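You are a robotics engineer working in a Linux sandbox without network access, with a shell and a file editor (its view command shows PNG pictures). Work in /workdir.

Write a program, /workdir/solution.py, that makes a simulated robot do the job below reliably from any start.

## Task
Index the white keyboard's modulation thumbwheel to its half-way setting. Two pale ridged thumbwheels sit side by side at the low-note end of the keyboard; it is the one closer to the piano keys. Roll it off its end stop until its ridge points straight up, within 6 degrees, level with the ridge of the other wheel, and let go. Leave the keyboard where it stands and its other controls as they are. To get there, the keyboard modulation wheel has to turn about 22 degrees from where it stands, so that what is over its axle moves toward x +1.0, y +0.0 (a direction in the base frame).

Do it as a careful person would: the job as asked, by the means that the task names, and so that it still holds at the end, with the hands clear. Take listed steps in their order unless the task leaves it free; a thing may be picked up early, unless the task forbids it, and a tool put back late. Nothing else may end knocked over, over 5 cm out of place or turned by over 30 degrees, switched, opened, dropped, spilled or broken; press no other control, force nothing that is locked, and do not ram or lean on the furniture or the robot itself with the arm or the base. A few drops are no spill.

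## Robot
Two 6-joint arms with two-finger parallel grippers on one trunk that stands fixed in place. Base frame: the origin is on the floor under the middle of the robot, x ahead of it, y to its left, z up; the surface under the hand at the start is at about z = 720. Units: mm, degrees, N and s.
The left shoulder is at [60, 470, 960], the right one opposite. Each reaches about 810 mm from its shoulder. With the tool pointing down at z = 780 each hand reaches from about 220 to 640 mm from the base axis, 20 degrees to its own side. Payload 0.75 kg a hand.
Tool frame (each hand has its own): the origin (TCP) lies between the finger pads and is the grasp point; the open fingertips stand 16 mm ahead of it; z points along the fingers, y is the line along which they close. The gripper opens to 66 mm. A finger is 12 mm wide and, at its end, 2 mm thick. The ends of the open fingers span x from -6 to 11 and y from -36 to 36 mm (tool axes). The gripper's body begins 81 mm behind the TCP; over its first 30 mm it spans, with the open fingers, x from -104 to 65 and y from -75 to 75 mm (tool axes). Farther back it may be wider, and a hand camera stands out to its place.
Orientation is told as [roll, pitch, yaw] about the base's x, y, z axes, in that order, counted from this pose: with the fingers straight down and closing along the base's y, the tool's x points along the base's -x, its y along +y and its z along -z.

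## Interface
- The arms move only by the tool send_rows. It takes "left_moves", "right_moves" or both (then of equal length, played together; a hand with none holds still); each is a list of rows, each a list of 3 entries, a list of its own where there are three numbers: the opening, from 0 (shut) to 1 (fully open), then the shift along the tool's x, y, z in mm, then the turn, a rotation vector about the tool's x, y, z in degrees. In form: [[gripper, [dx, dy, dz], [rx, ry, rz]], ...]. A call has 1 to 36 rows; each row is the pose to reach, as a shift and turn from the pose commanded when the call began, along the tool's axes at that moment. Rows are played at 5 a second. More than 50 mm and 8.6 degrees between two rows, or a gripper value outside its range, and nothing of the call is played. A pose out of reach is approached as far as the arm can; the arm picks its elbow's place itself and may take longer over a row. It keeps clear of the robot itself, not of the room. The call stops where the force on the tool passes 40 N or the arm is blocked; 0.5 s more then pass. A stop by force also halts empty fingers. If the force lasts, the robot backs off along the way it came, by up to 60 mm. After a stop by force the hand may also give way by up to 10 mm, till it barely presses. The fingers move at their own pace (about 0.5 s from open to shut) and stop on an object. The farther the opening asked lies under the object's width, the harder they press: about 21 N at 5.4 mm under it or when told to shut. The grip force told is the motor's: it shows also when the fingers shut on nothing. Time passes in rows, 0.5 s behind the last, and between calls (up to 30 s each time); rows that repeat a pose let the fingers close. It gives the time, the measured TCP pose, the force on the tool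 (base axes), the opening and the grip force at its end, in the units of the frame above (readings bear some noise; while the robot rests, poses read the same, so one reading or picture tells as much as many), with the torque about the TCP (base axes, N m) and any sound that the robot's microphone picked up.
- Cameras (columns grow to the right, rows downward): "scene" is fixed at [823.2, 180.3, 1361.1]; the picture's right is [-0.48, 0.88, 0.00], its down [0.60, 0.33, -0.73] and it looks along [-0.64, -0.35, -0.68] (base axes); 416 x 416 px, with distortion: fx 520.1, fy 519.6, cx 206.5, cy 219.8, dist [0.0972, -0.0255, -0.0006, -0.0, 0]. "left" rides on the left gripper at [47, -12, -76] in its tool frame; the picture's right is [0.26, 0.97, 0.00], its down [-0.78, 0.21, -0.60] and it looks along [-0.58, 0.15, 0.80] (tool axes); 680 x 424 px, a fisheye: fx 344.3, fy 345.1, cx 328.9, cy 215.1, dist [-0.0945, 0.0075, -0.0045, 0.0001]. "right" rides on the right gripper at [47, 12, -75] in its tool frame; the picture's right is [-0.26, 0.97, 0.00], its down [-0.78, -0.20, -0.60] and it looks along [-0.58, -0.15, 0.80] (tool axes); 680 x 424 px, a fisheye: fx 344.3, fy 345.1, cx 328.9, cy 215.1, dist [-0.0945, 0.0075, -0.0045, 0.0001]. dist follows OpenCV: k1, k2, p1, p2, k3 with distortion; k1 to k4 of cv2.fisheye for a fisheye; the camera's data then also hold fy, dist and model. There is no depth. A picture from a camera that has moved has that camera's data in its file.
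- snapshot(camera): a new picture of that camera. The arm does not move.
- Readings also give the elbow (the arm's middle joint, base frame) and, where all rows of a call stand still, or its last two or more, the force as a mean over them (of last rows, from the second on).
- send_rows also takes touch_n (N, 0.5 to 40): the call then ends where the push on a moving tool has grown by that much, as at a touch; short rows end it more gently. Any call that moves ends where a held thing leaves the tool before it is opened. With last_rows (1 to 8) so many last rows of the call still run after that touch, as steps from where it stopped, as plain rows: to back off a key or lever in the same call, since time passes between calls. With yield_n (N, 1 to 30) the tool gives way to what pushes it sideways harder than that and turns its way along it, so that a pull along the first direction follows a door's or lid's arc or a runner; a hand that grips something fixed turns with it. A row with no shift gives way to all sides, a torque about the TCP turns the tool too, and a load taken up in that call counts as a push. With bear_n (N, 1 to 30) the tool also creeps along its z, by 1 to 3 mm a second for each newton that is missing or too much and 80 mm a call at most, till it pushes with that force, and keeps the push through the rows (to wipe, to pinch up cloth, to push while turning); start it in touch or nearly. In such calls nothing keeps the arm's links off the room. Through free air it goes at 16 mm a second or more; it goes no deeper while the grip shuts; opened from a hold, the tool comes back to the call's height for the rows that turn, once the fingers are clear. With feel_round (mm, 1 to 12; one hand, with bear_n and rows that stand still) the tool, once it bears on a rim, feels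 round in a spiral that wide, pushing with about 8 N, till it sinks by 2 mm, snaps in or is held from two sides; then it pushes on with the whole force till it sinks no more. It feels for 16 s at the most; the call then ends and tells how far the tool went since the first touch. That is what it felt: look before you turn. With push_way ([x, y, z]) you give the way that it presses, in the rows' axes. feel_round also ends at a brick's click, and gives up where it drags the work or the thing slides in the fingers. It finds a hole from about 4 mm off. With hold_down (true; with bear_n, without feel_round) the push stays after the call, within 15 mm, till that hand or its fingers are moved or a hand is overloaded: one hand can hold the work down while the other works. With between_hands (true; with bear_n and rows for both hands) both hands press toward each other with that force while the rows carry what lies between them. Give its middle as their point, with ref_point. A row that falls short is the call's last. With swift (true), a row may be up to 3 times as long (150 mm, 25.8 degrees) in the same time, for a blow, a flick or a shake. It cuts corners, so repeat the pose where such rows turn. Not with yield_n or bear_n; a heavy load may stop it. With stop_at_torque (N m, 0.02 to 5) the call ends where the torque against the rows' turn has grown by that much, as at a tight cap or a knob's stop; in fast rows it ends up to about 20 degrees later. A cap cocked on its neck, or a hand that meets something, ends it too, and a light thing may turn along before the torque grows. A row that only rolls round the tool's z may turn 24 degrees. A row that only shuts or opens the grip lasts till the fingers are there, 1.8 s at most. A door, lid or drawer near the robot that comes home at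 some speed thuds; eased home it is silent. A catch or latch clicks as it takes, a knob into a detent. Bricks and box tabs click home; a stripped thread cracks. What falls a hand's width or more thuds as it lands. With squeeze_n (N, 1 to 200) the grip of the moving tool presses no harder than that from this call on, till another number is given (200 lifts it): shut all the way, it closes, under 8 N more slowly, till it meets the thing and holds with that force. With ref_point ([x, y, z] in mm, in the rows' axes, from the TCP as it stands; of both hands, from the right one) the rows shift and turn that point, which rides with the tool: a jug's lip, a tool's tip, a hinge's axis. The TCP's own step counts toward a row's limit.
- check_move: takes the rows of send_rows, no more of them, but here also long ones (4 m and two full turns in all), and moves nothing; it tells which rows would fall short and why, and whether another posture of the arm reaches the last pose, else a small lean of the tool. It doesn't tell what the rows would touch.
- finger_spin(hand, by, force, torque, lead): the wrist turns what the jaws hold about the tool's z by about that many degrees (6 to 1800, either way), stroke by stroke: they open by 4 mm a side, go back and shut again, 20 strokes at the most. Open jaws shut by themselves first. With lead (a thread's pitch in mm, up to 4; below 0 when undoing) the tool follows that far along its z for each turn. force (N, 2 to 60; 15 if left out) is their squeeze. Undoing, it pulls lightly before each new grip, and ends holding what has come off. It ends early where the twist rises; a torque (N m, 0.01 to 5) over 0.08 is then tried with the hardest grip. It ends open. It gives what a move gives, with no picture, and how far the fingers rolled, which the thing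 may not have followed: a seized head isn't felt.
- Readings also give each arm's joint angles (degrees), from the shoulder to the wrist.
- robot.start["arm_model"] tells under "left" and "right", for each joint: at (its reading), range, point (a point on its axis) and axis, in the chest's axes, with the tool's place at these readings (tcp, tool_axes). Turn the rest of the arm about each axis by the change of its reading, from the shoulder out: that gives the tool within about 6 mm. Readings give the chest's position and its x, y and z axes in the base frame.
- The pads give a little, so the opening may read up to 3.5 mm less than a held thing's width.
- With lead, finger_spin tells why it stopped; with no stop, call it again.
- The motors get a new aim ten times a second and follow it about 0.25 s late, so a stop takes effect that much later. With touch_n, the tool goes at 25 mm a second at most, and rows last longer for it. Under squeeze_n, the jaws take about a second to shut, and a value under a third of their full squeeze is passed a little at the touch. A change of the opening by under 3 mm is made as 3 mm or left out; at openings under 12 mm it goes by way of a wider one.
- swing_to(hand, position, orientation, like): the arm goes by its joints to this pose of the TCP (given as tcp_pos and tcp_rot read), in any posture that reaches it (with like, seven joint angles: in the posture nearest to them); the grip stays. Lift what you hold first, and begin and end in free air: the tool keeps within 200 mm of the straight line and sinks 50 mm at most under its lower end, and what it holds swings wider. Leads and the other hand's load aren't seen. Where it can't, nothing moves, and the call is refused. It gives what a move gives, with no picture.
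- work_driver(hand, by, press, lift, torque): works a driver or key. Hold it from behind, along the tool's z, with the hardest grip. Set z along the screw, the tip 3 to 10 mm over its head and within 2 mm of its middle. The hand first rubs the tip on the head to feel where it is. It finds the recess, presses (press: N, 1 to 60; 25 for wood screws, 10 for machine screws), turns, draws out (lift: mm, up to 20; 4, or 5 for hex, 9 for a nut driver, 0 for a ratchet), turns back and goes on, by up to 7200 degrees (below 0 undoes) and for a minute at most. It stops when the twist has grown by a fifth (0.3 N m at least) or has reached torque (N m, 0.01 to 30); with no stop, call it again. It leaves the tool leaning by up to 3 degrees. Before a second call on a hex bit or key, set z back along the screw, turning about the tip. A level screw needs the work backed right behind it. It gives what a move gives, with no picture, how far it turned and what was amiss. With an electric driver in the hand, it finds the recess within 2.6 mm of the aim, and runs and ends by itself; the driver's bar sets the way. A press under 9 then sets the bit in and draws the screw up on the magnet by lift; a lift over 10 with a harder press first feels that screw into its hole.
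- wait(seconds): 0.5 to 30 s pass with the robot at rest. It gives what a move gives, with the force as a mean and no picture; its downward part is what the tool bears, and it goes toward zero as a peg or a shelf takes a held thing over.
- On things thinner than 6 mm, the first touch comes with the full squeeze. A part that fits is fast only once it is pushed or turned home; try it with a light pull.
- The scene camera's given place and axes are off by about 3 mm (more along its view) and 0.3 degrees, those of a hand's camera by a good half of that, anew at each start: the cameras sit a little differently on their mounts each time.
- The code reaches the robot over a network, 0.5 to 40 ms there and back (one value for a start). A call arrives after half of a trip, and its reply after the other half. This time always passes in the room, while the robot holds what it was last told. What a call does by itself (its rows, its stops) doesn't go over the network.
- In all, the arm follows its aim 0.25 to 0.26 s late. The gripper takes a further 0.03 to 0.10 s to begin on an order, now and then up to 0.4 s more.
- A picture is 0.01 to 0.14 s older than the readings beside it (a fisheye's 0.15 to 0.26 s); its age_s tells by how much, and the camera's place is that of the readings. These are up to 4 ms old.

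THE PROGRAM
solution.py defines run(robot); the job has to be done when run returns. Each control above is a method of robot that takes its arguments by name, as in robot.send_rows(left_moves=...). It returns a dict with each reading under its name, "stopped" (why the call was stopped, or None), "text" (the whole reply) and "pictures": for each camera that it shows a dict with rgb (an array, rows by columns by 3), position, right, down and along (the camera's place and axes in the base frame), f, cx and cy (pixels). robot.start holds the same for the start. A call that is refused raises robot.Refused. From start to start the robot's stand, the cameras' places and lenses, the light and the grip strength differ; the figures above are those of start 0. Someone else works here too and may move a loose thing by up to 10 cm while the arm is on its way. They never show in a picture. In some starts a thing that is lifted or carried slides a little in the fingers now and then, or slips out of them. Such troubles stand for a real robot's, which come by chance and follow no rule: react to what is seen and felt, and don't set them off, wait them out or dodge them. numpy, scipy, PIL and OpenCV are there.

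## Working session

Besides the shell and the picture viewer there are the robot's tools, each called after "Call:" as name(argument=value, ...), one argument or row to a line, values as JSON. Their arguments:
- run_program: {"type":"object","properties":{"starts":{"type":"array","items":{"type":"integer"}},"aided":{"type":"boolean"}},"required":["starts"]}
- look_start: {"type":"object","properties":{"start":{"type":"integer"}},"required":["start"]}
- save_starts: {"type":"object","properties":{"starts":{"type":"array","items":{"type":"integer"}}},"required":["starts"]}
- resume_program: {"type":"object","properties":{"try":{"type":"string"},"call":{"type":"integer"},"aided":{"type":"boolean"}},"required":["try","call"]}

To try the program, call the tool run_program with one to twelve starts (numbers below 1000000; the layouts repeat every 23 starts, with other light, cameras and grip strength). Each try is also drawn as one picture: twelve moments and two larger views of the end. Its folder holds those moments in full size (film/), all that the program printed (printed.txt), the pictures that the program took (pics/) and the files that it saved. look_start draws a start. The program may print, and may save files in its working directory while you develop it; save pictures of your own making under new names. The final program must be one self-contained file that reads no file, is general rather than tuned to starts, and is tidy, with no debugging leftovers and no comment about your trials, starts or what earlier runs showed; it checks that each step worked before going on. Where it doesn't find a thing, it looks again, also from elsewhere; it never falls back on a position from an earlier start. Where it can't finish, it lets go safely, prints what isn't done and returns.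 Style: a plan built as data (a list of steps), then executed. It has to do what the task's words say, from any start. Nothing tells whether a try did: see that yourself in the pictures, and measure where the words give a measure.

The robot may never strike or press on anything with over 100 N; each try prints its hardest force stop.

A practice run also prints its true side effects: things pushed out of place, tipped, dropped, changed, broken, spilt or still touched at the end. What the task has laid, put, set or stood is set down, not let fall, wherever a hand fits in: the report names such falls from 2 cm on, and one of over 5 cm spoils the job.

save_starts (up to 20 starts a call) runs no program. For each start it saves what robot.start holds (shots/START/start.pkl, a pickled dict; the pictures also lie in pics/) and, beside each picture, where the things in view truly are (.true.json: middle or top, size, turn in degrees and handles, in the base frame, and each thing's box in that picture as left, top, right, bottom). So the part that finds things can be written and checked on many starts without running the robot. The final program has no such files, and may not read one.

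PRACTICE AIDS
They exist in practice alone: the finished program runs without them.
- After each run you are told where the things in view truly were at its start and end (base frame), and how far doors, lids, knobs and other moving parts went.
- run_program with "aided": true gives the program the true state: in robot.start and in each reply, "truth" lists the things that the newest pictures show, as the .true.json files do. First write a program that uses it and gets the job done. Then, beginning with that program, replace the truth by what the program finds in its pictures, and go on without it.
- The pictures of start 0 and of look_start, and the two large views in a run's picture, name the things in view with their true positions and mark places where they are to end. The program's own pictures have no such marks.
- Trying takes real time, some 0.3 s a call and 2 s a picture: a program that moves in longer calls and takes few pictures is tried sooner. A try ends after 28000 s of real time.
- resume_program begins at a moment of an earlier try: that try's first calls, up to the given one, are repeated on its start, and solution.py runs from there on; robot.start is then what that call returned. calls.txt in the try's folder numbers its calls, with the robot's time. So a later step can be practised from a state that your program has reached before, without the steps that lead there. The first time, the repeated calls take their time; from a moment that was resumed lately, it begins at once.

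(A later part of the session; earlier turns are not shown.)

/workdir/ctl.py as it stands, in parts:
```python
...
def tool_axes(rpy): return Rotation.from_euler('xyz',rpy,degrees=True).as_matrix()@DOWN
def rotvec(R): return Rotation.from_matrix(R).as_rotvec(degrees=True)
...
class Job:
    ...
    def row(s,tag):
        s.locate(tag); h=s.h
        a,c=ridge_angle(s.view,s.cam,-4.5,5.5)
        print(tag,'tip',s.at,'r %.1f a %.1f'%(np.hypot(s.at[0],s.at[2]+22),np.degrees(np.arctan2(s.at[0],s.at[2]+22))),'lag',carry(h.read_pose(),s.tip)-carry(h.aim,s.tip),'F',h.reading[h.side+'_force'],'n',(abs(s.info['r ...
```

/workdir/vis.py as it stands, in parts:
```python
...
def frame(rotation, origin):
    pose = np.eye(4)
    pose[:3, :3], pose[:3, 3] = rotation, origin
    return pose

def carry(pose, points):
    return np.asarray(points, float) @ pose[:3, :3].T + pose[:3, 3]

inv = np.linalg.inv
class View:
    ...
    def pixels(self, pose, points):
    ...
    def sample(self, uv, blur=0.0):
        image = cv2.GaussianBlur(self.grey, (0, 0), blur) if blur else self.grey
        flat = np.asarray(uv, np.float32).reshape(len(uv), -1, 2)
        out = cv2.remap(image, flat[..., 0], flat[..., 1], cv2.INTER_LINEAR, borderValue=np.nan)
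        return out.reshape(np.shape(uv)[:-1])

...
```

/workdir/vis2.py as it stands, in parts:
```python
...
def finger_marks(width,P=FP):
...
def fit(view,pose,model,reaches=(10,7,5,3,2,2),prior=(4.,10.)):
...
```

Call:
run_program(
  starts=[1,2,4],
  aided=true,
)

```text
start 1: the program ran to its end; ended at 49 s after 79 calls; force stops 0; side effects: none; picture: runs/006_start1/film.png
truly, at the start (base frame, mm): keyboard modulation wheel middle [499.0, 40.0, 759.0], turned to -22.0 degrees (shut -22.0, open 22.0); mono synth tune knob middle [524.0, 201.0, 772.0], turned to 60.0 degrees (shut 0.0, open 280.0); mono synth noise knob middle [554.0, 172.0, 780.0], turned to 30.0 degrees (shut 0.0, open 280.0); low g key middle [496.0, -103.0, 750.0], turned to -0.0 degrees (shut 0.0, open 4.0); low f key middle [497.0, -81.0, 750.0], turned to -0.0 degrees (shut 0.0, open 4.0); mono synth detune knob middle [553.0, 202.0, 780.0], turned to 150.0 degrees (shut 0.0, open 280.0); low a key middle [496.0, -124.0, 750.0], turned to -0.0 degrees (shut 0.0, open 4.0); low e key middle [498.0, -64.0, 750.0], turned to -0.0 degrees (shut 0.0, open 4.0); keyboard bend wheel middle [508.0, 68.0, 760.0], turned to 0.0 degrees (shut -22.0, open 22.0); low d key middle [497.0, -42.0, 750.0], turned to -0.0 degrees (shut 0.0, open 4.0); mono synth tone button middle [526.0, 246.0, 766.0], slid to -0.0 (shut 0.0, open 2.0); low b key middle [497.0, -146.0, 750.0], turned to -0.0 degrees (shut 0.0, open 4.0); keyboard scale button middle [488.0, 8.0, 760.0], slid to -0.0 (shut 0.0, open 2.0); mono synth sub wave knob middle [553.0, 232.0, 780.0], turned to 140.0 degrees (shut 0.0, open 280.0); low c key middle [498.0, -20.0, 750.0], turned to -0.0 degrees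 (shut 0.0, open 4.0); middle c key middle [498.0, -163.0, 750.0], turned to -0.0 degrees (shut 0.0, open 4.0)
truly, at the end (base frame, mm): keyboard modulation wheel middle [505.0, 40.0, 760.0], turned to -8.3 degrees (shut -22.0, open 22.0); keyboard scale button middle [488.0, 8.0, 760.0], slid to -0.0 (shut 0.0, open 2.0); keyboard chord button middle [508.0, 8.0, 760.0], slid to -0.0 (shut 0.0, open 2.0); keyboard bend wheel middle [508.0, 68.0, 760.0], turned to 0.0 degrees (shut -22.0, open 22.0); low c key middle [498.0, -20.0, 750.0], turned to -0.0 degrees (shut 0.0, open 4.0); keyboard arpeggio button middle [528.0, 8.0, 760.0], slid to -0.0 (shut 0.0, open 2.0); low d key middle [497.0, -42.0, 750.0], turned to -0.0 degrees (shut 0.0, open 4.0); low c sharp key middle [521.0, -31.0, 755.0], turned to -0.0 degrees (shut 0.0, open 4.0); low d sharp key middle [521.0, -54.0, 755.0], turned to -0.0 degrees (shut 0.0, open 4.0); low e key middle [498.0, -64.0, 750.0], turned to -0.0 degrees (shut 0.0, open 4.0); keyboard octave up button middle [572.0, 48.0, 760.0], slid to -0.0 (shut 0.0, open 2.0); low f key middle [497.0, -81.0, 750.0], turned to -0.0 degrees (shut 0.0, open 4.0); keyboard octave down button middle [572.0, 74.0, 760.0], slid to -0.0 (shut 0.0, open 2.0); keyboard gate knob middle [588.0, -15.0, 766.0], turned to 170.0 degrees (shut 0.0, open 280.0); low f sharp key middle [521.0, -91.0, 755.0], turned to -0.0 degrees (shut 0.0, open 4.0); low g key middle [496.0, -103.0, 750.0], turned to -0.0 degrees (shut 0.0, open 4.0)
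truly, parts that move: keyboard modulation wheel turns from -22 (shut) to 22 (open) degrees: -22 at the start, -22 to 10.3 on the way, -8.3 at the end; mono synth tune knob turns from 0 (shut) to 280 (open) degrees: 60 at the start, 60 to 60 on the way, 60 at the end; mono synth noise knob turns from 0 (shut) to 280 (open) degrees: 30 at the start, 30 to 30 on the way, 30 at the end; low g key turns from 0 (shut) to 4 (open) degrees: -0 at the start, -0 to -0 on the way, -0 at the end; low f key turns from 0 (shut) to 4 (open) degrees: -0 at the start, -0 to -0 on the way, -0 at the end; mono synth detune knob turns from 0 (shut) to 280 (open) degrees: 150 at the start, 150 to 150 on the way, 150 at the end; low a key turns from 0 (shut) to 4 (open) degrees: -0 at the start, -0 to -0 on the way, -0 at the end; low e key turns from 0 (shut) to 4 (open) degrees: -0 at the start, -0 to -0 on the way, -0 at the end
3 -2.49 13.23] F [-12.0, 16.5, 11.0] n 119 ridge -1.6 0.13 [-6.3]
f tip [ 2.54  0.07 10.64] r 32.7 a 4.5 lag [ 3.54 -2.45 13.44] F [-11.3, 15.3, 10.1] n 123 ridge 0.2 0.13 [-4.3]
f tip [ 4.92  0.92 10.36] r 32.7 a 8.6 lag [ 4.25 -2.11 13.45] F [-10.4, 16.6, 10.3] n 120 ridge 4.5 0.10 [-4.3]
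f tip [ 5.67  1.31 10.23] r 32.7 a 10.0 lag [ 3.68 -1.67 13.55] F [-11.1, 15.4, 10.0] n 121 ridge 5.7 0.10 [-3.7]
f tip [7.75 1.86 9.83] r 32.8 a 13.7 lag [ 4.67 -1.39 13.64] F [-10.9, 17.1, 9.4] n 121 ridge 12.5 0.09 [-0.0]
f tip [8.68 1.21 9.57] r 32.7 a 15.4 lag [ 4.47 -1.63 13.54] F [-11.6, 18.0, 8.8] n 119 ridge 5.6 0.08 [1.7]
f tip [10.14  1.61  9.12] r 32.7 a 18.1 lag [ 4.77 -1.17 13.04] F [-12.0, 16.8, 8.5] n 118 ridge 6.1 0.11 [4.9]
f tip [11.71  1.21  8.55] r 32.7 a 21.0 lag [ 5.07 -1.4  12.73] F [-11.6, 18.0, 9.6] n 119 ridge 7.9 0.23 [7.8]
b tip [11.83  1.14  8.49] r 32.7 a 21.2 lag [ 6.37 -1.41 12.73] F [-3.6, 6.6, 6.9] n 117 ridge 8.2 0.24 [7.9]
b tip [11.88  1.13  8.47] r 32.7 a 21.3 lag [ 7.56 -1.47 12.71] F [0.5, 2.1, 6.6] n 118 ridge 8.3 0.26 [8.1]
b tip [11.82  0.98  8.48] r 32.7 a 21.2 lag [ 8.67 -1.61 12.73] F [4.3, -3.1, 6.6] n 117 ridge 8.6 0.24 [8.2]
b tip [11.65  0.76  8.52] r 32.7 a 20.9 lag [ 9.95 -1.4  12.58] F [11.1, -13.2, 4.5] n 119 ridge 8.7 0.23 [9.2]
b tip [11.92  1.53  8.33] r 32.6 a 21.5 lag [11.17 -1.15 12.53] F [12.9, -13.9, 4.7] n 114 ridge 9.8 0.25 [9.6]
b tip [12.19  2.32  8.19] r 32.6 a 22.0 lag [12.84 -0.12 12.28] F [16.3, -17.4, 3.7] n 115 ridge 10.6 0.25 [10.3]
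b tip [12.11  2.55  8.23] r 32.6 a 21.8 lag [13.92  0.63 12.28] F [16.0, -16.8, 3.6] n 115 ridge 10.6 0.24 [10.3]
b tip [11.61  2.69  8.41] r 32.5 a 20.9 lag [14.34  1.34 12.38] F [17.1, -17.8, 3.7] n 118 ridge 10.1 0.25 [9.7]
b tip [9.69 0.67 9.11] r 32.6 a 17.3 lag [13.46 -0.25 13.36] F [16.4, -16.6, 5.0] n 116 ridge 7.9 0.30 [7.3]
b tip [9.23 0.42 9.25] r 32.6 a 16.5 lag [14.46 -0.38 13.36] F [15.3, -16.1, 5.6] n 115 ridge 7.3 0.28 [7.0]
b tip [ 5.85 -0.49 10.09] r 32.6 a 10.3 lag [11.78 -1.83 14.26] F [15.6, -18.1, 5.2] n 118 ridge 5.2 0.12 [-0.4]
u tip [ 0.51 -2.94 10.89] r 32.9 a 0.9 lag [  0.58   3.79 -17.07] F [13.8, -17.2, -8.2] n 118 ridge -1.3 0.12 [-7.6]
u tip [  4.81 -12.59  49.75] r 71.9 a 3.8 lag [ -0.45   3.83 -21.03] F [11.3, -17.8, -7.8] n 100 ridge 32.0 0.11 [-8.3]
check tip [-43.85  -9.16  75.59] r 107.0 a -24.2 lag [  0.56   1.34 -16.67] F [12.4, -19.4, -7.3] n 171 ridge -8.4 0.20 [-8.3]
.
.
.
.
.
.
.
.
.
.
.
.
.
.
.
.
.
.
.
.
.
.
.
.
.
.
.
.
.
.

start 2: the program ran to its end; ended at 45 s after 73 calls; force stops 0; side effects: none; picture: runs/006_start2/film.png
truly, at the start (base frame, mm): keyboard modulation wheel middle [499.0, -10.0, 759.0], turned to -22.0 degrees (shut -22.0, open 22.0); mono synth tune knob middle [524.0, 152.0, 772.0], turned to 60.0 degrees (shut 0.0, open 280.0); mono synth tone button middle [526.0, 197.0, 766.0], slid to -0.0 (shut 0.0, open 2.0); mono synth sub wave knob middle [553.0, 182.0, 780.0], turned to 140.0 degrees (shut 0.0, open 280.0); mono synth sub octave knob middle [552.0, 212.0, 780.0], turned to 70.0 degrees (shut 0.0, open 280.0); mono synth detune knob middle [553.0, 152.0, 780.0], turned to 150.0 degrees (shut 0.0, open 280.0); mono synth drive knob middle [549.0, 248.0, 780.0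], turned to 60.0 degrees (shut 0.0, open 280.0); mono synth noise knob middle [554.0, 122.0, 780.0], turned to 30.0 degrees (shut 0.0, open 280.0); mono synth resonance knob middle [548.0, 280.0, 780.0], turned to 80.0 degrees (shut 0.0, open 280.0); mono synth wave knob middle [582.0, 183.0, 790.0], turned to 70.0 degrees (shut 0.0, open 280.0); mono synth range knob middle [582.0, 213.0, 790.0], turned to 140.0 degrees (shut 0.0, open 280.0); mono synth width knob middle [583.0, 153.0, 790.0], turned to 140.0 degrees (shut 0.0, open 280.0); mono synth level knob middle [583.0, 123.0, 790.0], turned to 200.0 degrees (shut 0.0, open 280.0); mono synth cutoff knob middle [579.0, 264.0, 789.0], turned to 120.0 degrees (shut 0.0, open 280.0); mono synth drift knob middle [550.0, 316.0, 780.0], turned to 90.0 degrees (shut 0.0, open 280.0); keyboard bend wheel middle [508.0, 18.0, 760.0], turned to 0.0 degrees (shut -22.0, open 22.0)
truly, at the end (base frame, mm): keyboard modulation wheel middle [505.0, -10.0, 760.0], turned to -6.6 degrees (shut -22.0, open 22.0); keyboard scale button middle [488.0, -42.0, 760.0], slid to -0.0 (shut 0.0, open 2.0); keyboard chord button middle [508.0, -42.0, 760.0], slid to -0.0 (shut 0.0, open 2.0); keyboard bend wheel middle [508.0, 18.0, 760.0], turned to 0.0 degrees (shut -22.0, open 22.0); keyboard arpeggio button middle [528.0, -42.0, 760.0], slid to -0.0 (shut 0.0, open 2.0); low c key middle [498.0, -70.0, 750.0], turned to -0.0 degrees (shut 0.0, open 4.0); low d key middle [497.0, -92.0, 750.0], turned to -0.0 degrees (shut 0.0, open 4.0); low c sharp key middle [521.0, -81.0, 755.0], turned to -0.0 degrees (shut 0.0, open 4.0); low d sharp key middle [521.0, -103.0, 755.0], turned to -0.0 degrees (shut 0.0, open 4.0); low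 e key middle [498.0, -114.0, 750.0], turned to -0.0 degrees (shut 0.0, open 4.0); keyboard octave up button middle [572.0, -2.0, 760.0], slid to -0.0 (shut 0.0, open 2.0); low f key middle [497.0, -131.0, 750.0], turned to -0.0 degrees (shut 0.0, open 4.0); keyboard octave down button middle [572.0, 24.0, 760.0], slid to -0.0 (shut 0.0, open 2.0); keyboard gate knob middle [588.0, -65.0, 766.0], turned to 170.0 degrees (shut 0.0, open 280.0); low f sharp key middle [521.0, -141.0, 755.0], turned to -0.0 degrees (shut 0.0, open 4.0); low g key middle [496.0, -153.0, 750.0], turned to -0.0 degrees (shut 0.0, open 4.0)
truly, parts that move: keyboard modulation wheel turns from -22 (shut) to 22 (open) degrees: -22 at the start, -22 to 8.6 on the way, -6.6 at the end; mono synth tune knob turns from 0 (shut) to 280 (open) degrees: 60 at the start, 60 to 60 on the way, 60 at the end; mono synth tone button slides from 0 (shut) to 2 (open) mm: -0 at the start, -0 to -0 on the way, -0 at the end; mono synth sub wave knob turns from 0 (shut) to 280 (open) degrees: 140 at the start, 140 to 140 on the way, 140 at the end; mono synth sub octave knob turns from 0 (shut) to 280 (open) degrees: 70 at the start, 70 to 70 on the way, 70 at the end; mono synth detune knob turns from 0 (shut) to 280 (open) degrees: 150 at the start, 150 to 150 on the way, 150 at the end; mono synth drive knob turns from 0 (shut) to 280 (open) degrees: 60 at the start, 60 to 60 on the way, 60 at the end; mono synth noise knob turns from 0 (shut) to 280 (open) degrees: 30 at the start, 30 to 30 on the way, 30 at the end
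 32.4 a -2.2 lag [2.52 0.94 8.97] F [-10.5, -17.4, 8.5] n 137 ridge -0.6 0.11 [-9.1]
f tip [ 0.23  2.45 10.39] r 32.4 a 0.4 lag [ 3.43  1.26 10.09] F [-11.8, -17.9, 10.2] n 138 ridge -1.2 0.11 [-6.7]
f tip [ 0.56  2.39 10.39] r 32.4 a 1.0 lag [ 3.16  1.69 11.4 ] F [-10.1, -14.5, 9.5] n 138 ridge -0.8 0.09 [-6.1]
f tip [ 0.93  2.35 10.39] r 32.4 a 1.6 lag [ 2.26  2.21 11.7 ] F [-9.2, -11.4, 9.2] n 135 ridge -0.1 0.09 [-5.5]
f tip [ 1.15  2.32 10.41] r 32.4 a 2.0 lag [ 1.26  2.61 11.9 ] F [-9.4, -12.0, 8.5] n 135 ridge 0.4 0.09 [-5.1]
f tip [ 3.07  2.33 10.32] r 32.5 a 5.4 lag [ 1.78  2.94 11.93] F [-10.9, -13.6, 10.4] n 136 ridge -1.7 0.28 [-1.8]
f tip [ 3.89  2.29 10.24] r 32.5 a 6.9 lag [ 1.47  3.26 12.03] F [-11.1, -13.1, 11.3] n 138 ridge -0.3 0.31 [-0.4]
f tip [ 5.22  2.29 10.07] r 32.5 a 9.2 lag [ 1.98  3.66 12.05] F [-9.8, -14.8, 9.7] n 137 ridge 1.9 0.31 [2.4]
f tip [6.62 2.29 9.83] r 32.5 a 11.8 lag [ 1.55  4.05 12.23] F [-11.2, -14.9, 8.7] n 135 ridge 4.2 0.31 [4.0]
f tip [8.13 2.28 9.54] r 32.6 a 14.5 lag [ 2.68  4.23 11.85] F [-11.7, -15.8, 8.7] n 134 ridge 6.8 0.29 [7.3]
b tip [8.67 2.26 9.43] r 32.6 a 15.4 lag [ 3.98  4.64 11.85] F [-0.5, -0.7, 7.3] n 134 ridge 7.7 0.29 [7.6]
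b tip [9.28 2.16 9.29] r 32.6 a 16.5 lag [ 5.66  5.27 11.7 ] F [11.0, 14.2, 6.3] n 133 ridge 8.8 0.27 [8.6]
b tip [9.31 2.02 9.23] r 32.6 a 16.6 lag [ 6.89  5.58 11.65] F [13.5, 18.9, 4.9] n 133 ridge 8.8 0.25 [8.5]
b tip [8.15 1.78 9.4 ] r 32.4 a 14.5 lag [ 6.89  5.49 11.85] F [14.0, 16.1, 4.6] n 134 ridge 6.3 0.27 [4.2]
b tip [ 8.31 -0.57  9.18] r 32.3 a 14.9 lag [ 8.14  3.63 11.63] F [13.1, 16.1, 4.9] n 130 ridge 4.3 0.27 [4.2]
b tip [ 8.26 -0.76  9.2 ] r 32.3 a 14.8 lag [ 9.31  2.9  11.62] F [10.7, 10.5, 5.2] n 131 ridge 4.2 0.25 [4.2]
b tip [ 8.11 -1.14  9.24] r 32.3 a 14.6 lag [10.35  1.78 11.63] F [14.0, 13.0, 4.7] n 131 ridge 4.5 0.14 [4.1]
b tip [ 7.49 -0.62  9.39] r 32.3 a 13.4 lag [11.09  1.44 11.86] F [13.8, 14.2, 5.5] n 131 ridge 4.5 0.29 [3.8]
b tip [6.09 0.65 9.68] r 32.3 a 10.9 lag [10.35  2.63 12.16] F [11.6, 10.5, 4.0] n 132 ridge 1.6 0.19 [0.1]
u tip [ 0.58  0.65 10.47] r 32.5 a 1.0 lag [ -0.64  -6.08 -20.26] F [13.1, 19.8, -8.4] n 135 ridge 3.5 0.08 [-6.5]
u tip [ 4.97 10.28 50.11] r 72.3 a 3.9 lag [ -2.08  -4.81 -25.87] F [1.0, -0.2, -7.6] n 97 ridge -6.3 0.23 [-6.6]
check tip [-41.27  -3.07  79.7 ] r 109.8 a -22.1 lag [  1.47  -1.85 -16.24] F [11.1, 16.3, -5.9] n 184 ridge -6.4 0.22 [-6.6]
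.
.
.
.
.
.
.
.
.
.
.
.
.
.
.
.
.
.
.
.
.
.
.
.
.
.
.
.
.
.

start 4: the program ran to its end; ended at 43 s after 69 calls; force stops 0; side effects: none; picture: runs/006_start4/film.png
truly, at the start (base frame, mm): keyboard modulation wheel middle [499.0, 40.0, 759.0], turned to -22.0 degrees (shut -22.0, open 22.0); middle d key middle [497.0, -185.0, 750.0], turned to -0.0 degrees (shut 0.0, open 4.0); middle c key middle [498.0, -163.0, 750.0], turned to -0.0 degrees (shut 0.0, open 4.0); low b key middle [497.0, -146.0, 750.0], turned to -0.0 degrees (shut 0.0, open 4.0); middle e key middle [498.0, -207.0, 750.0], turned to -0.0 degrees (shut 0.0, open 4.0); low a key middle [496.0, -124.0, 750.0], turned to -0.0 degrees (shut 0.0, open 4.0); middle f key middle [497.0, -224.0, 750.0], turned to -0.0 degrees (shut 0.0, open 4.0); middle c sharp key middle [521.0, -174.0, 755.0], turned to -0.0 degrees (shut 0.0, open 4.0); low g key middle [496.0, -103.0, 750.0], turned to -0.0 degrees (shut 0.0, open 4.0); middle d sharp key middle [521.0, -196.0, 755.0], turned to -0.0 degrees (shut 0.0, open 4.0); low a sharp key middle [521.0, -136.0, 755.0], turned to -0.0 degrees (shut 0.0, open 4.0); middle g key middle [496.0, -246.0, 750.0], turned to -0.0 degrees (shut 0.0, open 4.0); low g sharp key middle [521.0, -114.0, 755.0], turned to -0.0 degrees (shut 0.0, open 4.0); middle f sharp key middle [521.0, -234.0, 755.0], turned to -0.0 degrees (shut 0.0, open 4.0); low f key middle [497.0, -81.0, 750.0], turned to -0.0 degrees (shut 0.0, open 4.0); middle a key middle [496.0, -267.0, 750.0], turned to -0.0 degrees (shut 0.0, open 4.0)
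truly, at the end (base frame, mm): keyboard modulation wheel middle [505.0, 40.0, 760.0], turned to -7.3 degrees (shut -22.0, open 22.0); keyboard scale button middle [488.0, 8.0, 760.0], slid to -0.0 (shut 0.0, open 2.0); keyboard chord button middle [508.0, 8.0, 760.0], slid to -0.0 (shut 0.0, open 2.0); keyboard bend wheel middle [508.0, 68.0, 760.0], turned to 0.0 degrees (shut -22.0, open 22.0); keyboard arpeggio button middle [528.0, 8.0, 760.0], slid to -0.0 (shut 0.0, open 2.0); low c key middle [498.0, -20.0, 750.0], turned to -0.0 degrees (shut 0.0, open 4.0); low d key middle [497.0, -42.0, 750.0], turned to -0.0 degrees (shut 0.0, open 4.0); low c sharp key middle [521.0, -31.0, 755.0], turned to -0.0 degrees (shut 0.0, open 4.0); low d sharp key middle [521.0, -54.0, 755.0], turned to -0.0 degrees (shut 0.0, open 4.0); low e key middle [498.0, -64.0, 750.0], turned to -0.0 degrees (shut 0.0, open 4.0); keyboard octave up button middle [572.0, 48.0, 760.0], slid to -0.0 (shut 0.0, open 2.0); low f key middle [497.0, -81.0, 750.0], turned to -0.0 degrees (shut 0.0, open 4.0); keyboard octave down button middle [572.0, 74.0, 760.0], slid to -0.0 (shut 0.0, open 2.0); keyboard gate knob middle [588.0, -15.0, 766.0], turned to 170.0 degrees (shut 0.0, open 280.0); low f sharp key middle [521.0, -91.0, 755.0], turned to -0.0 degrees (shut 0.0, open 4.0); low g key middle [496.0, -103.0, 750.0], turned to -0.0 degrees (shut 0.0, open 4.0)
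truly, parts that move: keyboard modulation wheel turns from -22 (shut) to 22 (open) degrees: -22 at the start, -22 to 9.1 on the way, -7.3 at the end; middle d key turns from 0 (shut) to 4 (open) degrees: -0 at the start, -0 to -0 on the way, -0 at the end; middle c key turns from 0 (shut) to 4 (open) degrees: -0 at the start, -0 to -0 on the way, -0 at the end; low b key turns from 0 (shut) to 4 (open) degrees: -0 at the start, -0 to -0 on the way, -0 at the end; middle e key turns from 0 (shut) to 4 (open) degrees: -0 at the start, -0 to -0 on the way, -0 at the end; low a key turns from 0 (shut) to 4 (open) degrees: -0 at the start, -0 to -0 on the way, -0 at the end; middle f key turns from 0 (shut) to 4 (open) degrees: -0 at the start, -0 to -0 on the way, -0 at the end; middle c sharp key turns from 0 (shut) to 4 (open) degrees: -0 at the start, -0 to -0 on the way, -0 at the end
 -11.1 lag [-1.48 -0.54  6.23] F [-12.9, 17.3, 7.4] n 120 ridge -14.9 0.10 [-19.4]
f tip [-4.8   0.66 10.06] r 32.4 a -8.5 lag [-0.54 -0.17  7.85] F [-12.2, 16.0, 8.8] n 119 ridge -9.6 0.10 [-16.7]
f tip [-2.96  0.64 10.32] r 32.5 a -5.2 lag [ 0.47 -0.28  9.45] F [-13.0, 17.4, 9.2] n 119 ridge -6.3 0.10 [-13.2]
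f tip [-0.88  0.62 10.46] r 32.5 a -1.5 lag [ 2.2  -0.39 10.89] F [-12.7, 18.0, 10.0] n 120 ridge -3.5 0.10 [-9.3]
f tip [-0.22  0.62 10.5 ] r 32.5 a -0.4 lag [ 2.22 -0.6  12.2 ] F [-13.3, 17.9, 10.1] n 119 ridge -2.1 0.09 [-7.8]
f tip [ 2.29  0.63 10.46] r 32.5 a 4.0 lag [ 3.25 -0.73 12.32] F [-12.7, 17.8, 9.9] n 120 ridge -3.2 0.20 [-3.4]
f tip [ 3.43  0.63 10.38] r 32.6 a 6.1 lag [ 3.35 -1.04 12.42] F [-12.4, 17.0, 8.6] n 119 ridge -1.1 0.31 [-1.3]
f tip [ 4.67  0.62 10.28] r 32.6 a 8.2 lag [ 3.37 -0.87 12.62] F [-12.5, 18.4, 10.0] n 119 ridge 1.0 0.32 [0.8]
f tip [ 6.38  0.58 10.02] r 32.6 a 11.3 lag [ 3.68 -1.18 12.43] F [-12.8, 17.5, 9.8] n 119 ridge 3.7 0.32 [3.6]
f tip [6.88 0.56 9.89] r 32.6 a 12.2 lag [ 2.97 -1.31 12.52] F [-12.6, 18.0, 9.4] n 116 ridge 4.6 0.30 [4.4]
f tip [8.92 0.49 9.36] r 32.6 a 15.9 lag [ 3.89 -1.27 12.42] F [-13.1, 17.3, 10.5] n 118 ridge 7.9 0.27 [7.8]
b tip [9.11 0.47 9.3 ] r 32.6 a 16.2 lag [ 5.18 -1.55 12.32] F [-5.7, 8.8, 8.3] n 118 ridge 8.2 0.22 [8.0]
b tip [9.43 0.5  9.23] r 32.6 a 16.8 lag [ 6.8  -1.67 12.35] F [9.2, -12.2, 5.9] n 119 ridge 8.9 0.25 [8.6]
b tip [9.64 0.57 9.18] r 32.6 a 17.2 lag [ 8.14 -1.99 12.16] F [10.8, -14.2, 5.0] n 115 ridge 9.2 0.22 [8.9]
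b tip [9.73 0.61 9.15] r 32.6 a 17.3 lag [ 9.49 -2.17 12.11] F [14.1, -18.3, 4.1] n 115 ridge 9.3 0.21 [9.1]
b tip [9.43 0.62 9.22] r 32.6 a 16.8 lag [10.2  -2.23 12.22] F [15.8, -19.8, 4.3] n 117 ridge 8.8 0.23 [8.3]
b tip [7.69 0.62 9.54] r 32.5 a 13.7 lag [ 9.7  -2.58 12.62] F [16.4, -19.2, 4.3] n 118 ridge 5.5 0.30 [5.1]
b tip [6.65 1.22 9.72] r 32.4 a 11.8 lag [10.   -1.91 12.73] F [15.0, -17.2, 3.4] n 116 ridge 2.3 0.30 [2.0]
b tip [6.   2.38 9.84] r 32.4 a 10.7 lag [10.47 -0.9  12.63] F [14.5, -18.2, 5.1] n 119 ridge 1.2 0.30 [0.8]
u tip [ 0.89  0.36 10.63] r 32.6 a 1.6 lag [ -0.8    4.67 -18.91] F [15.1, -20.2, -9.6] n 119 ridge 2.8 0.11 [-6.8]
u tip [ 4.64 -9.05 50.5 ] r 72.6 a 3.7 lag [ -2.18   4.91 -22.5 ] F [1.9, -1.5, -7.9] n 100 ridge 17.7 0.01 [-7.3]
check tip [-41.63 -10.17  76.09] r 106.6 a -23.0 lag [  1.34   1.09 -16.46] F [13.3, -19.2, -8.3] n 171 ridge -7.3 0.23 [-7.3]
.
.
.
.
.
.
.
.
.
.
.
.
.
.
.
.
.
.
.
.
.
.
.
.
.
.
.
.
.
.
```

```bash
cd /workdir && for s in 1 2 4; do echo == $s; grep -v '^\.$' runs/006_start$s/printed.txt | sed -e 's/ n [0-9]*//' -e 's/  */ /g' -e 's/F \[.*, /Fz /' | cut -c1-130; done
```

```text
== 1
cal tip [-35.96 -7.3 46.96] r 77.8 a -27.5 lag [-0.37 0.71 4.6 ] Fz 5.2] ridge -22.2 0.20 [-22.0]
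fingers 29 27 A [ 7.44 -1.27 16.52]
cal2 tip [-36.49 2.09 44.47] r 75.8 a -28.8 lag [-0.14 0.61 3.88] Fz 4.3] ridge -22.1 0.19 [-22.0]
d tip [-27.23 2.28 28.85] r 57.7 a -28.2 lag [-1.11 1.43 3.72] Fz 5.4] ridge -21.8 0.18 [-22.0]
d tip [-17.33 0.83 21.31] r 46.6 a -21.8 lag [-0.68 1.22 4.11] Fz 5.2] ridge -21.3 0.18 [-22.0]
d tip [-11.9 0.46 15.39] r 39.2 a -17.7 lag [-0.41 1.06 3.92] Fz 6.1] ridge -4.5 0.08 [-22.0]
d tip [-7.9 0.38 11.85] r 34.8 a -13.1 lag [-0.01 0.32 4.01] Fz 5.8] ridge -17.0 0.10 [-22.0]
f tip [-7.05 0.17 11.23] r 34.0 a -12.0 lag [-0.01 -0.01 4.68] Fz 5.5] ridge -16.3 0.09 [-22.0]
f tip [-7.09 0.11 9.95] r 32.7 a -12.5 lag [-0.81 -0.26 4.68] Fz 6.0] ridge -15.3 0.10 [-22.0]
f tip [-6. 0.06 10.16] r 32.7 a -10.6 lag [ 0.04 -0.77 6.28] Fz 6.8] ridge -13.9 0.10 [-19.9]
f tip [-5.57 0.06 10.21] r 32.7 a -9.8 lag [-0.07 -0.94 7.58] Fz 9.1] ridge -13.3 0.10 [-19.0]
f tip [-4.5 0.06 10.38] r 32.7 a -7.9 lag [ 0.61 -1.37 8.79] Fz 10.2] ridge -10.7 0.11 [-16.6]
f tip [-2.99 0. 10.57] r 32.7 a -5.2 lag [ 1.01 -1.44 10.21] Fz 10.7] ridge -9.3 0.11 [-14.2]
f tip [-1.72 0.05 10.68] r 32.7 a -3.0 lag [ 1.76 -1.9 11.7 ] Fz 9.7] ridge -6.8 0.14 [-11.8]
f tip [-0.5 0.05 10.72] r 32.7 a -0.9 lag [ 2.52 -2.27 13.24] Fz 10.7] ridge -4.9 0.14 [-9.4]
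f tip [ 1.19 0.07 10.71] r 32.7 a 2.1 lag [ 3.03 -2.49 13.23] Fz 11.0] ridge -1.6 0.13 [-6.3]
f tip [ 2.54 0.07 10.64] r 32.7 a 4.5 lag [ 3.54 -2.45 13.44] Fz 10.1] ridge 0.2 0.13 [-4.3]
f tip [ 4.92 0.92 10.36] r 32.7 a 8.6 lag [ 4.25 -2.11 13.45] Fz 10.3] ridge 4.5 0.10 [-4.3]
f tip [ 5.67 1.31 10.23] r 32.7 a 10.0 lag [ 3.68 -1.67 13.55] Fz 10.0] ridge 5.7 0.10 [-3.7]
f tip [7.75 1.86 9.83] r 32.8 a 13.7 lag [ 4.67 -1.39 13.64] Fz 9.4] ridge 12.5 0.09 [-0.0]
f tip [8.68 1.21 9.57] r 32.7 a 15.4 lag [ 4.47 -1.63 13.54] Fz 8.8] ridge 5.6 0.08 [1.7]
f tip [10.14 1.61 9.12] r 32.7 a 18.1 lag [ 4.77 -1.17 13.04] Fz 8.5] ridge 6.1 0.11 [4.9]
f tip [11.71 1.21 8.55] r 32.7 a 21.0 lag [ 5.07 -1.4 12.73] Fz 9.6] ridge 7.9 0.23 [7.8]
b tip [11.83 1.14 8.49] r 32.7 a 21.2 lag [ 6.37 -1.41 12.73] Fz 6.9] ridge 8.2 0.24 [7.9]
b tip [11.88 1.13 8.47] r 32.7 a 21.3 lag [ 7.56 -1.47 12.71] Fz 6.6] ridge 8.3 0.26 [8.1]
b tip [11.82 0.98 8.48] r 32.7 a 21.2 lag [ 8.67 -1.61 12.73] Fz 6.6] ridge 8.6 0.24 [8.2]
b tip [11.65 0.76 8.52] r 32.7 a 20.9 lag [ 9.95 -1.4 12.58] Fz 4.5] ridge 8.7 0.23 [9.2]
b tip [11.92 1.53 8.33] r 32.6 a 21.5 lag [11.17 -1.15 12.53] Fz 4.7] ridge 9.8 0.25 [9.6]
b tip [12.19 2.32 8.19] r 32.6 a 22.0 lag [12.84 -0.12 12.28] Fz 3.7] ridge 10.6 0.25 [10.3]
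b tip [12.11 2.55 8.23] r 32.6 a 21.8 lag [13.92 0.63 12.28] Fz 3.6] ridge 10.6 0.24 [10.3]
b tip [11.61 2.69 8.41] r 32.5 a 20.9 lag [14.34 1.34 12.38] Fz 3.7] ridge 10.1 0.25 [9.7]
b tip [9.69 0.67 9.11] r 32.6 a 17.3 lag [13.46 -0.25 13.36] Fz 5.0] ridge 7.9 0.30 [7.3]
b tip [9.23 0.42 9.25] r 32.6 a 16.5 lag [14.46 -0.38 13.36] Fz 5.6] ridge 7.3 0.28 [7.0]
b tip [ 5.85 -0.49 10.09] r 32.6 a 10.3 lag [11.78 -1.83 14.26] Fz 5.2] ridge 5.2 0.12 [-0.4]
u tip [ 0.51 -2.94 10.89] r 32.9 a 0.9 lag [ 0.58 3.79 -17.07] Fz -8.2] ridge -1.3 0.12 [-7.6]
u tip [ 4.81 -12.59 49.75] r 71.9 a 3.8 lag [ -0.45 3.83 -21.03] Fz -7.8] ridge 32.0 0.11 [-8.3]
check tip [-43.85 -9.16 75.59] r 107.0 a -24.2 lag [ 0.56 1.34 -16.67] Fz -7.3] ridge -8.4 0.20 [-8.3]

== 2
cal tip [-34.3 -7.27 46.46] r 76.6 a -26.6 lag [-0.76 0.71 3.59] Fz 4.0] ridge -21.7 0.23 [-22.0]
fingers 24 25 A [ 5.83 -0.48 19.39]
cal2 tip [-34.12 4.1 40.47] r 71.2 a -28.6 lag [0.63 2.44 3.23] Fz 3.0] ridge -21.7 0.21 [-22.0]
d tip [-27.52 -0.08 30.45] r 59.2 a -27.7 lag [-1.02 1.35 3.99] Fz 4.6] ridge -21.5 0.22 [-22.0]
d tip [-17.41 -0.66 19.46] r 45.0 a -22.8 lag [-0.28 0.21 3.04] Fz 4.1] ridge -21.5 0.26 [-22.0]
d tip [-12.61 1.75 15.01] r 39.1 a -18.8 lag [-1.1 0.68 2.72] Fz 4.9] ridge -21.4 0.30 [-22.0]
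d tip [-8.24 0.13 12.81] r 35.8 a -13.3 lag [-1.1 -0.2 3.32] Fz 5.9] ridge -12.5 0.09 [-22.0]
f tip [-8.15 0.23 11.37] r 34.4 a -13.7 lag [-1.64 -0.25 3.4 ] Fz 4.5] ridge -12.4 0.10 [-22.0]
f tip [-8.24 0.19 9.72] r 32.8 a -14.6 lag [-2.24 -0.71 3.09] Fz 6.0] ridge -9.6 0.10 [-22.0]
f tip [-8.19 0.38 9.2 ] r 32.3 a -14.7 lag [-2.75 -0.64 3.89] Fz 6.1] ridge -9.9 0.09 [-21.9]
f tip [-6.12 0.76 9.69] r 32.3 a -10.9 lag [-1.3 -0.67 5.45] Fz 8.5] ridge -9.0 0.10 [-18.0]
f tip [-3.85 0.85 10.1 ] r 32.3 a -6.8 lag [ 0.28 -0.41 7.1 ] Fz 8.6] ridge -4.5 0.11 [-13.8]
f tip [-1.26 2.35 10.38] r 32.4 a -2.2 lag [2.52 0.94 8.97] Fz 8.5] ridge -0.6 0.11 [-9.1]
f tip [ 0.23 2.45 10.39] r 32.4 a 0.4 lag [ 3.43 1.26 10.09] Fz 10.2] ridge -1.2 0.11 [-6.7]
f tip [ 0.56 2.39 10.39] r 32.4 a 1.0 lag [ 3.16 1.69 11.4 ] Fz 9.5] ridge -0.8 0.09 [-6.1]
f tip [ 0.93 2.35 10.39] r 32.4 a 1.6 lag [ 2.26 2.21 11.7 ] Fz 9.2] ridge -0.1 0.09 [-5.5]
f tip [ 1.15 2.32 10.41] r 32.4 a 2.0 lag [ 1.26 2.61 11.9 ] Fz 8.5] ridge 0.4 0.09 [-5.1]
f tip [ 3.07 2.33 10.32] r 32.5 a 5.4 lag [ 1.78 2.94 11.93] Fz 10.4] ridge -1.7 0.28 [-1.8]
f tip [ 3.89 2.29 10.24] r 32.5 a 6.9 lag [ 1.47 3.26 12.03] Fz 11.3] ridge -0.3 0.31 [-0.4]
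f tip [ 5.22 2.29 10.07] r 32.5 a 9.2 lag [ 1.98 3.66 12.05] Fz 9.7] ridge 1.9 0.31 [2.4]
f tip [6.62 2.29 9.83] r 32.5 a 11.8 lag [ 1.55 4.05 12.23] Fz 8.7] ridge 4.2 0.31 [4.0]
f tip [8.13 2.28 9.54] r 32.6 a 14.5 lag [ 2.68 4.23 11.85] Fz 8.7] ridge 6.8 0.29 [7.3]
b tip [8.67 2.26 9.43] r 32.6 a 15.4 lag [ 3.98 4.64 11.85] Fz 7.3] ridge 7.7 0.29 [7.6]
b tip [9.28 2.16 9.29] r 32.6 a 16.5 lag [ 5.66 5.27 11.7 ] Fz 6.3] ridge 8.8 0.27 [8.6]
b tip [9.31 2.02 9.23] r 32.6 a 16.6 lag [ 6.89 5.58 11.65] Fz 4.9] ridge 8.8 0.25 [8.5]
b tip [8.15 1.78 9.4 ] r 32.4 a 14.5 lag [ 6.89 5.49 11.85] Fz 4.6] ridge 6.3 0.27 [4.2]
b tip [ 8.31 -0.57 9.18] r 32.3 a 14.9 lag [ 8.14 3.63 11.63] Fz 4.9] ridge 4.3 0.27 [4.2]
b tip [ 8.26 -0.76 9.2 ] r 32.3 a 14.8 lag [ 9.31 2.9 11.62] Fz 5.2] ridge 4.2 0.25 [4.2]
b tip [ 8.11 -1.14 9.24] r 32.3 a 14.6 lag [10.35 1.78 11.63] Fz 4.7] ridge 4.5 0.14 [4.1]
b tip [ 7.49 -0.62 9.39] r 32.3 a 13.4 lag [11.09 1.44 11.86] Fz 5.5] ridge 4.5 0.29 [3.8]
b tip [6.09 0.65 9.68] r 32.3 a 10.9 lag [10.35 2.63 12.16] Fz 4.0] ridge 1.6 0.19 [0.1]
u tip [ 0.58 0.65 10.47] r 32.5 a 1.0 lag [ -0.64 -6.08 -20.26] Fz -8.4] ridge 3.5 0.08 [-6.5]
u tip [ 4.97 10.28 50.11] r 72.3 a 3.9 lag [ -2.08 -4.81 -25.87] Fz -7.6] ridge -6.3 0.23 [-6.6]
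check tip [-41.27 -3.07 79.7 ] r 109.8 a -22.1 lag [ 1.47 -1.85 -16.24] Fz -5.9] ridge -6.4 0.22 [-6.6]

== 4
cal tip [-35.52 -5.97 45.76] r 76.5 a -27.7 lag [-1.67 0.91 3.15] Fz 4.7] ridge -22.8 0.20 [-22.0]
fingers 25 29 A [11.58 0.49 13.29]
cal2 tip [-33.71 0.02 50.05] r 79.5 a -25.1 lag [ 0.4 -1.61 4.47] Fz 4.2] ridge -21.9 0.19 [-22.0]
d tip [-28.53 3.58 27.56] r 57.2 a -29.9 lag [-1.85 0.88 3.34] Fz 5.9] ridge -21.6 0.18 [-22.0]
d tip [-17.53 1. 21.45] r 46.9 a -22.0 lag [-1.56 0.22 3.68] Fz 5.7] ridge -21.3 0.20 [-22.0]
d tip [-11.44 0.21 15.03] r 38.8 a -17.2 lag [-1.13 0.05 3.42] Fz 6.5] ridge -17.3 0.06 [-22.0]
d tip [-8.63 1.08 12.19] r 35.3 a -14.2 lag [-1.29 0.47 3.45] Fz 5.8] ridge -17.2 0.11 [-22.0]
f tip [-8.35 1.02 11.24] r 34.3 a -14.1 lag [-1.79 0.3 3.85] Fz 5.6] ridge -15.2 0.10 [-22.0]
f tip [-7.38 0.88 9.57] r 32.4 a -13.2 lag [-1.39 0.1 3.55] Fz 5.6] ridge -15.6 0.09 [-21.5]
f tip [-7.13 0.74 9.62] r 32.4 a -12.7 lag [-1.68 -0.16 4.94] Fz 8.1] ridge -16.4 0.09 [-21.1]
f tip [-6.25 0.66 9.78] r 32.4 a -11.1 lag [-1.48 -0.54 6.23] Fz 7.4] ridge -14.9 0.10 [-19.4]
f tip [-4.8 0.66 10.06] r 32.4 a -8.5 lag [-0.54 -0.17 7.85] Fz 8.8] ridge -9.6 0.10 [-16.7]
f tip [-2.96 0.64 10.32] r 32.5 a -5.2 lag [ 0.47 -0.28 9.45] Fz 9.2] ridge -6.3 0.10 [-13.2]
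f tip [-0.88 0.62 10.46] r 32.5 a -1.5 lag [ 2.2 -0.39 10.89] Fz 10.0] ridge -3.5 0.10 [-9.3]
f tip [-0.22 0.62 10.5 ] r 32.5 a -0.4 lag [ 2.22 -0.6 12.2 ] Fz 10.1] ridge -2.1 0.09 [-7.8]
f tip [ 2.29 0.63 10.46] r 32.5 a 4.0 lag [ 3.25 -0.73 12.32] Fz 9.9] ridge -3.2 0.20 [-3.4]
f tip [ 3.43 0.63 10.38] r 32.6 a 6.1 lag [ 3.35 -1.04 12.42] Fz 8.6] ridge -1.1 0.31 [-1.3]
f tip [ 4.67 0.62 10.28] r 32.6 a 8.2 lag [ 3.37 -0.87 12.62] Fz 10.0] ridge 1.0 0.32 [0.8]
f tip [ 6.38 0.58 10.02] r 32.6 a 11.3 lag [ 3.68 -1.18 12.43] Fz 9.8] ridge 3.7 0.32 [3.6]
f tip [6.88 0.56 9.89] r 32.6 a 12.2 lag [ 2.97 -1.31 12.52] Fz 9.4] ridge 4.6 0.30 [4.4]
f tip [8.92 0.49 9.36] r 32.6 a 15.9 lag [ 3.89 -1.27 12.42] Fz 10.5] ridge 7.9 0.27 [7.8]
b tip [9.11 0.47 9.3 ] r 32.6 a 16.2 lag [ 5.18 -1.55 12.32] Fz 8.3] ridge 8.2 0.22 [8.0]
b tip [9.43 0.5 9.23] r 32.6 a 16.8 lag [ 6.8 -1.67 12.35] Fz 5.9] ridge 8.9 0.25 [8.6]
b tip [9.64 0.57 9.18] r 32.6 a 17.2 lag [ 8.14 -1.99 12.16] Fz 5.0] ridge 9.2 0.22 [8.9]
b tip [9.73 0.61 9.15] r 32.6 a 17.3 lag [ 9.49 -2.17 12.11] Fz 4.1] ridge 9.3 0.21 [9.1]
b tip [9.43 0.62 9.22] r 32.6 a 16.8 lag [10.2 -2.23 12.22] Fz 4.3] ridge 8.8 0.23 [8.3]
b tip [7.69 0.62 9.54] r 32.5 a 13.7 lag [ 9.7 -2.58 12.62] Fz 4.3] ridge 5.5 0.30 [5.1]
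b tip [6.65 1.22 9.72] r 32.4 a 11.8 lag [10. -1.91 12.73] Fz 3.4] ridge 2.3 0.30 [2.0]
b tip [6. 2.38 9.84] r 32.4 a 10.7 lag [10.47 -0.9 12.63] Fz 5.1] ridge 1.2 0.30 [0.8]
u tip [ 0.89 0.36 10.63] r 32.6 a 1.6 lag [ -0.8 4.67 -18.91] Fz -9.6] ridge 2.8 0.11 [-6.8]
u tip [ 4.64 -9.05 50.5 ] r 72.6 a 3.7 lag [ -2.18 4.91 -22.5 ] Fz -7.9] ridge 17.7 0.01 [-7.3]
check tip [-41.63 -10.17 76.09] r 106.6 a -23.0 lag [ 1.34 1.09 -16.46] Fz -8.3] ridge -7.3 0.23 [-7.3]
```

```bash
cd /workdir && cat > an11.py <<'E'
from ctl import *
ims=[]
L=pickle.load(open('runs/003_start4/log.pkl','rb')); l=L[2]; v=View(l['rep']['pictures']['left'])
mount=inv(frame(tool_axes(l['last']['left_tcp_rot']),l['last']['left_tcp_pos']))@v.read_pose
data=[(v,mount,l['last']['left_width'])]
L=pickle.load(open('runs/006_start4/log.pkl','rb'))
for k in (1,2): data.append((View(L[k]['pic']),L[k]['mount'],L[k]['reading']['left_width']))
for v,mount,w in data:
    M=finger_marks(w)
    pose,i=fit(v,mount,M,(12,8,5,3,2,2),(.3,3)); E=mount@inv(pose)
    print(mount[:3,3],rotvec(mount[:3,:3]),carry(E,[9,0,16]),rotvec(E[:3,:3]),v.picture['cx'],v.picture['f'])
    im=cv2.resize(v.picture['rgb'][90:260,160:500],None,fx=3,fy=3,interpolation=cv2.INTER_CUBIC)
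    for p in v.pixels(pose,M[:,1:4]): cv2.circle(im,tuple(((p-[160,90]+.5)*3).astype(int)),2,(0,200,0),1)
    for p in v.pixels(mount,M[:,1:4]): cv2.circle(im,tuple(((p-[160,90]+.5)*3).astype(int)),1,(255,0,0),1)
    ims.append(im)
cv2.imwrite('v/a.png',np.vstack(ims)[...,::-1])
E
python3 an11.py
```

```text
[ 47.49 -13.73 -76.02] [-31.12 -23.93  72.45] [11.85 -1.75 13.37] [-0.25  0.1   0.01] 328.9 344.3
[ 47.38 -11.62 -76.01] [-31.27 -24.    72.39] [11.56  0.49 13.26] [-0.26 -0.04 -0.04] 328.9 344.3
[ 47.38 -11.62 -76.01] [-31.27 -24.    72.39] [11.58  0.49 13.29] [-0.3   0.07 -0.06] 328.9 344.3
```

View /workdir/v/a.png

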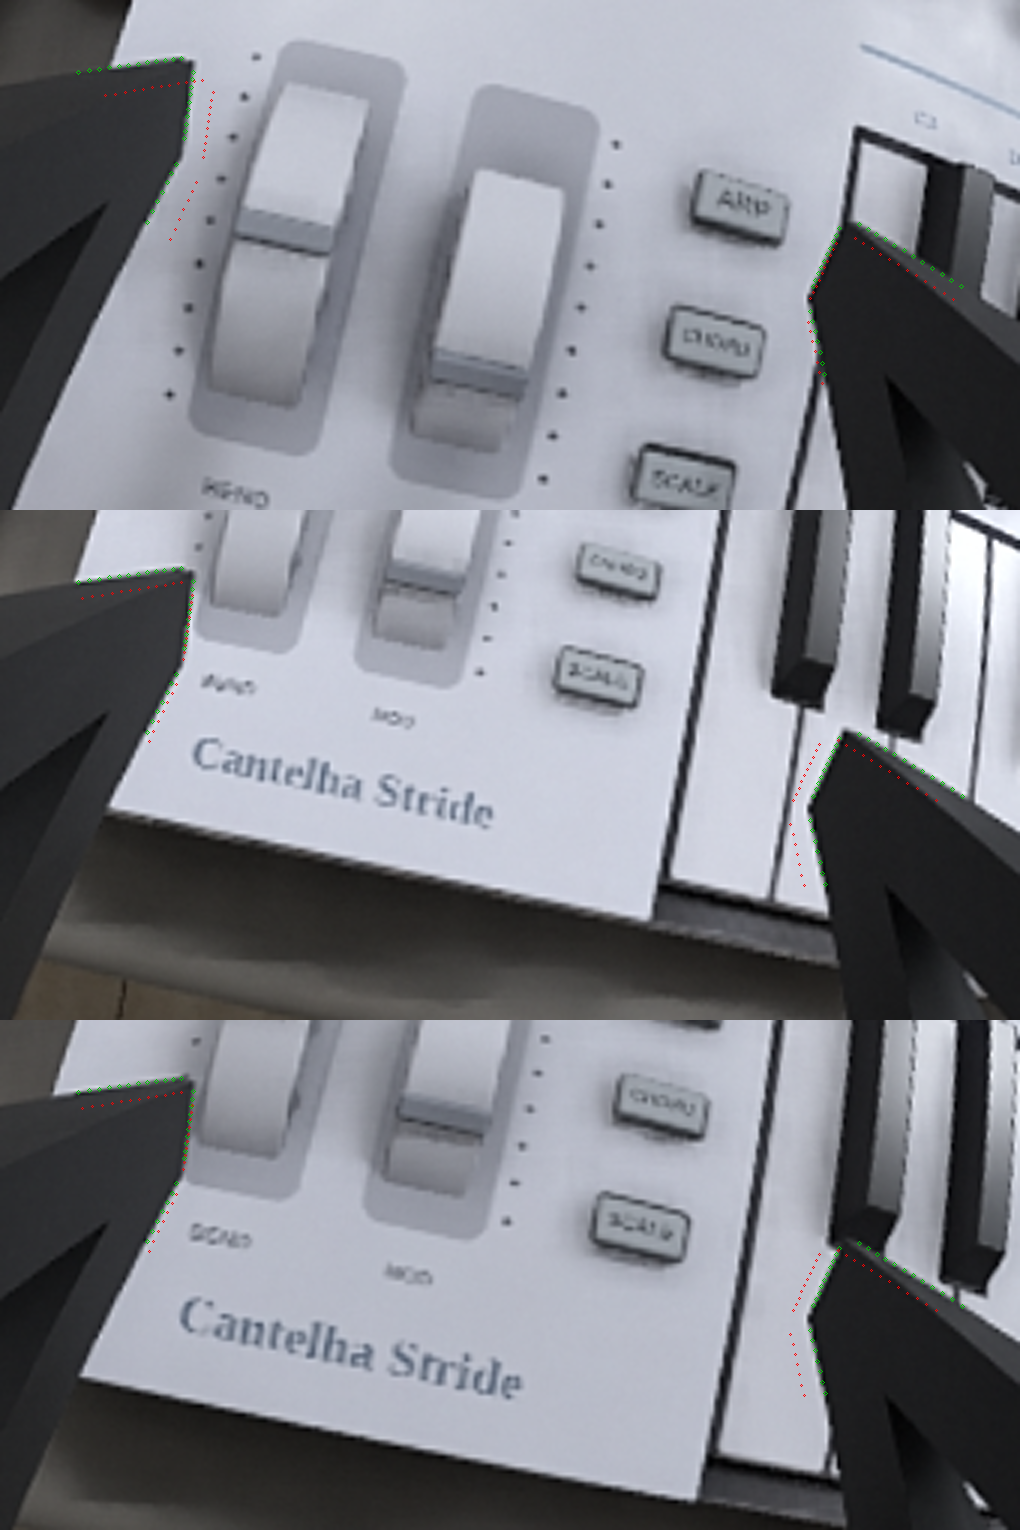

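```bash
cd /workdir && cat > an12.py <<'E'
from ctl import *
rows=[]
for run in ('005_start0','006_start1','006_start2','006_start4'):
    L=pickle.load(open(f'runs/{run}/log.pkl','rb')); row=[]
    for l in L[6:25]:
        v=View(l['pic'])
        a=np.radians(np.arange(25,-35,-.25)); y=np.arange(8,-8,-.2)
        A,Y=np.meshgrid(a,y,indexing='ij')
        P=np.stack([32*np.sin(A),Y,32*np.cos(A)-22],-1)
        g=np.nan_to_num(v.sample(v.pixels(l['cam'],P)))
        im=cv2.cvtColor(np.clip(g*255/np.percentile(g,98),0,255).astype(np.uint8),cv2.COLOR_GRAY2RGB)
        r=int((25-l['truth'][0]['now']-2.7)*4); im[r,-8:]=(255,0,0)
        row.append(im)
    rows.append(np.hstack(row))
cv2.imwrite('v/a.png',np.vstack(rows)[...,::-1])
E
python3 an12.py
```

```text
(no output)
```

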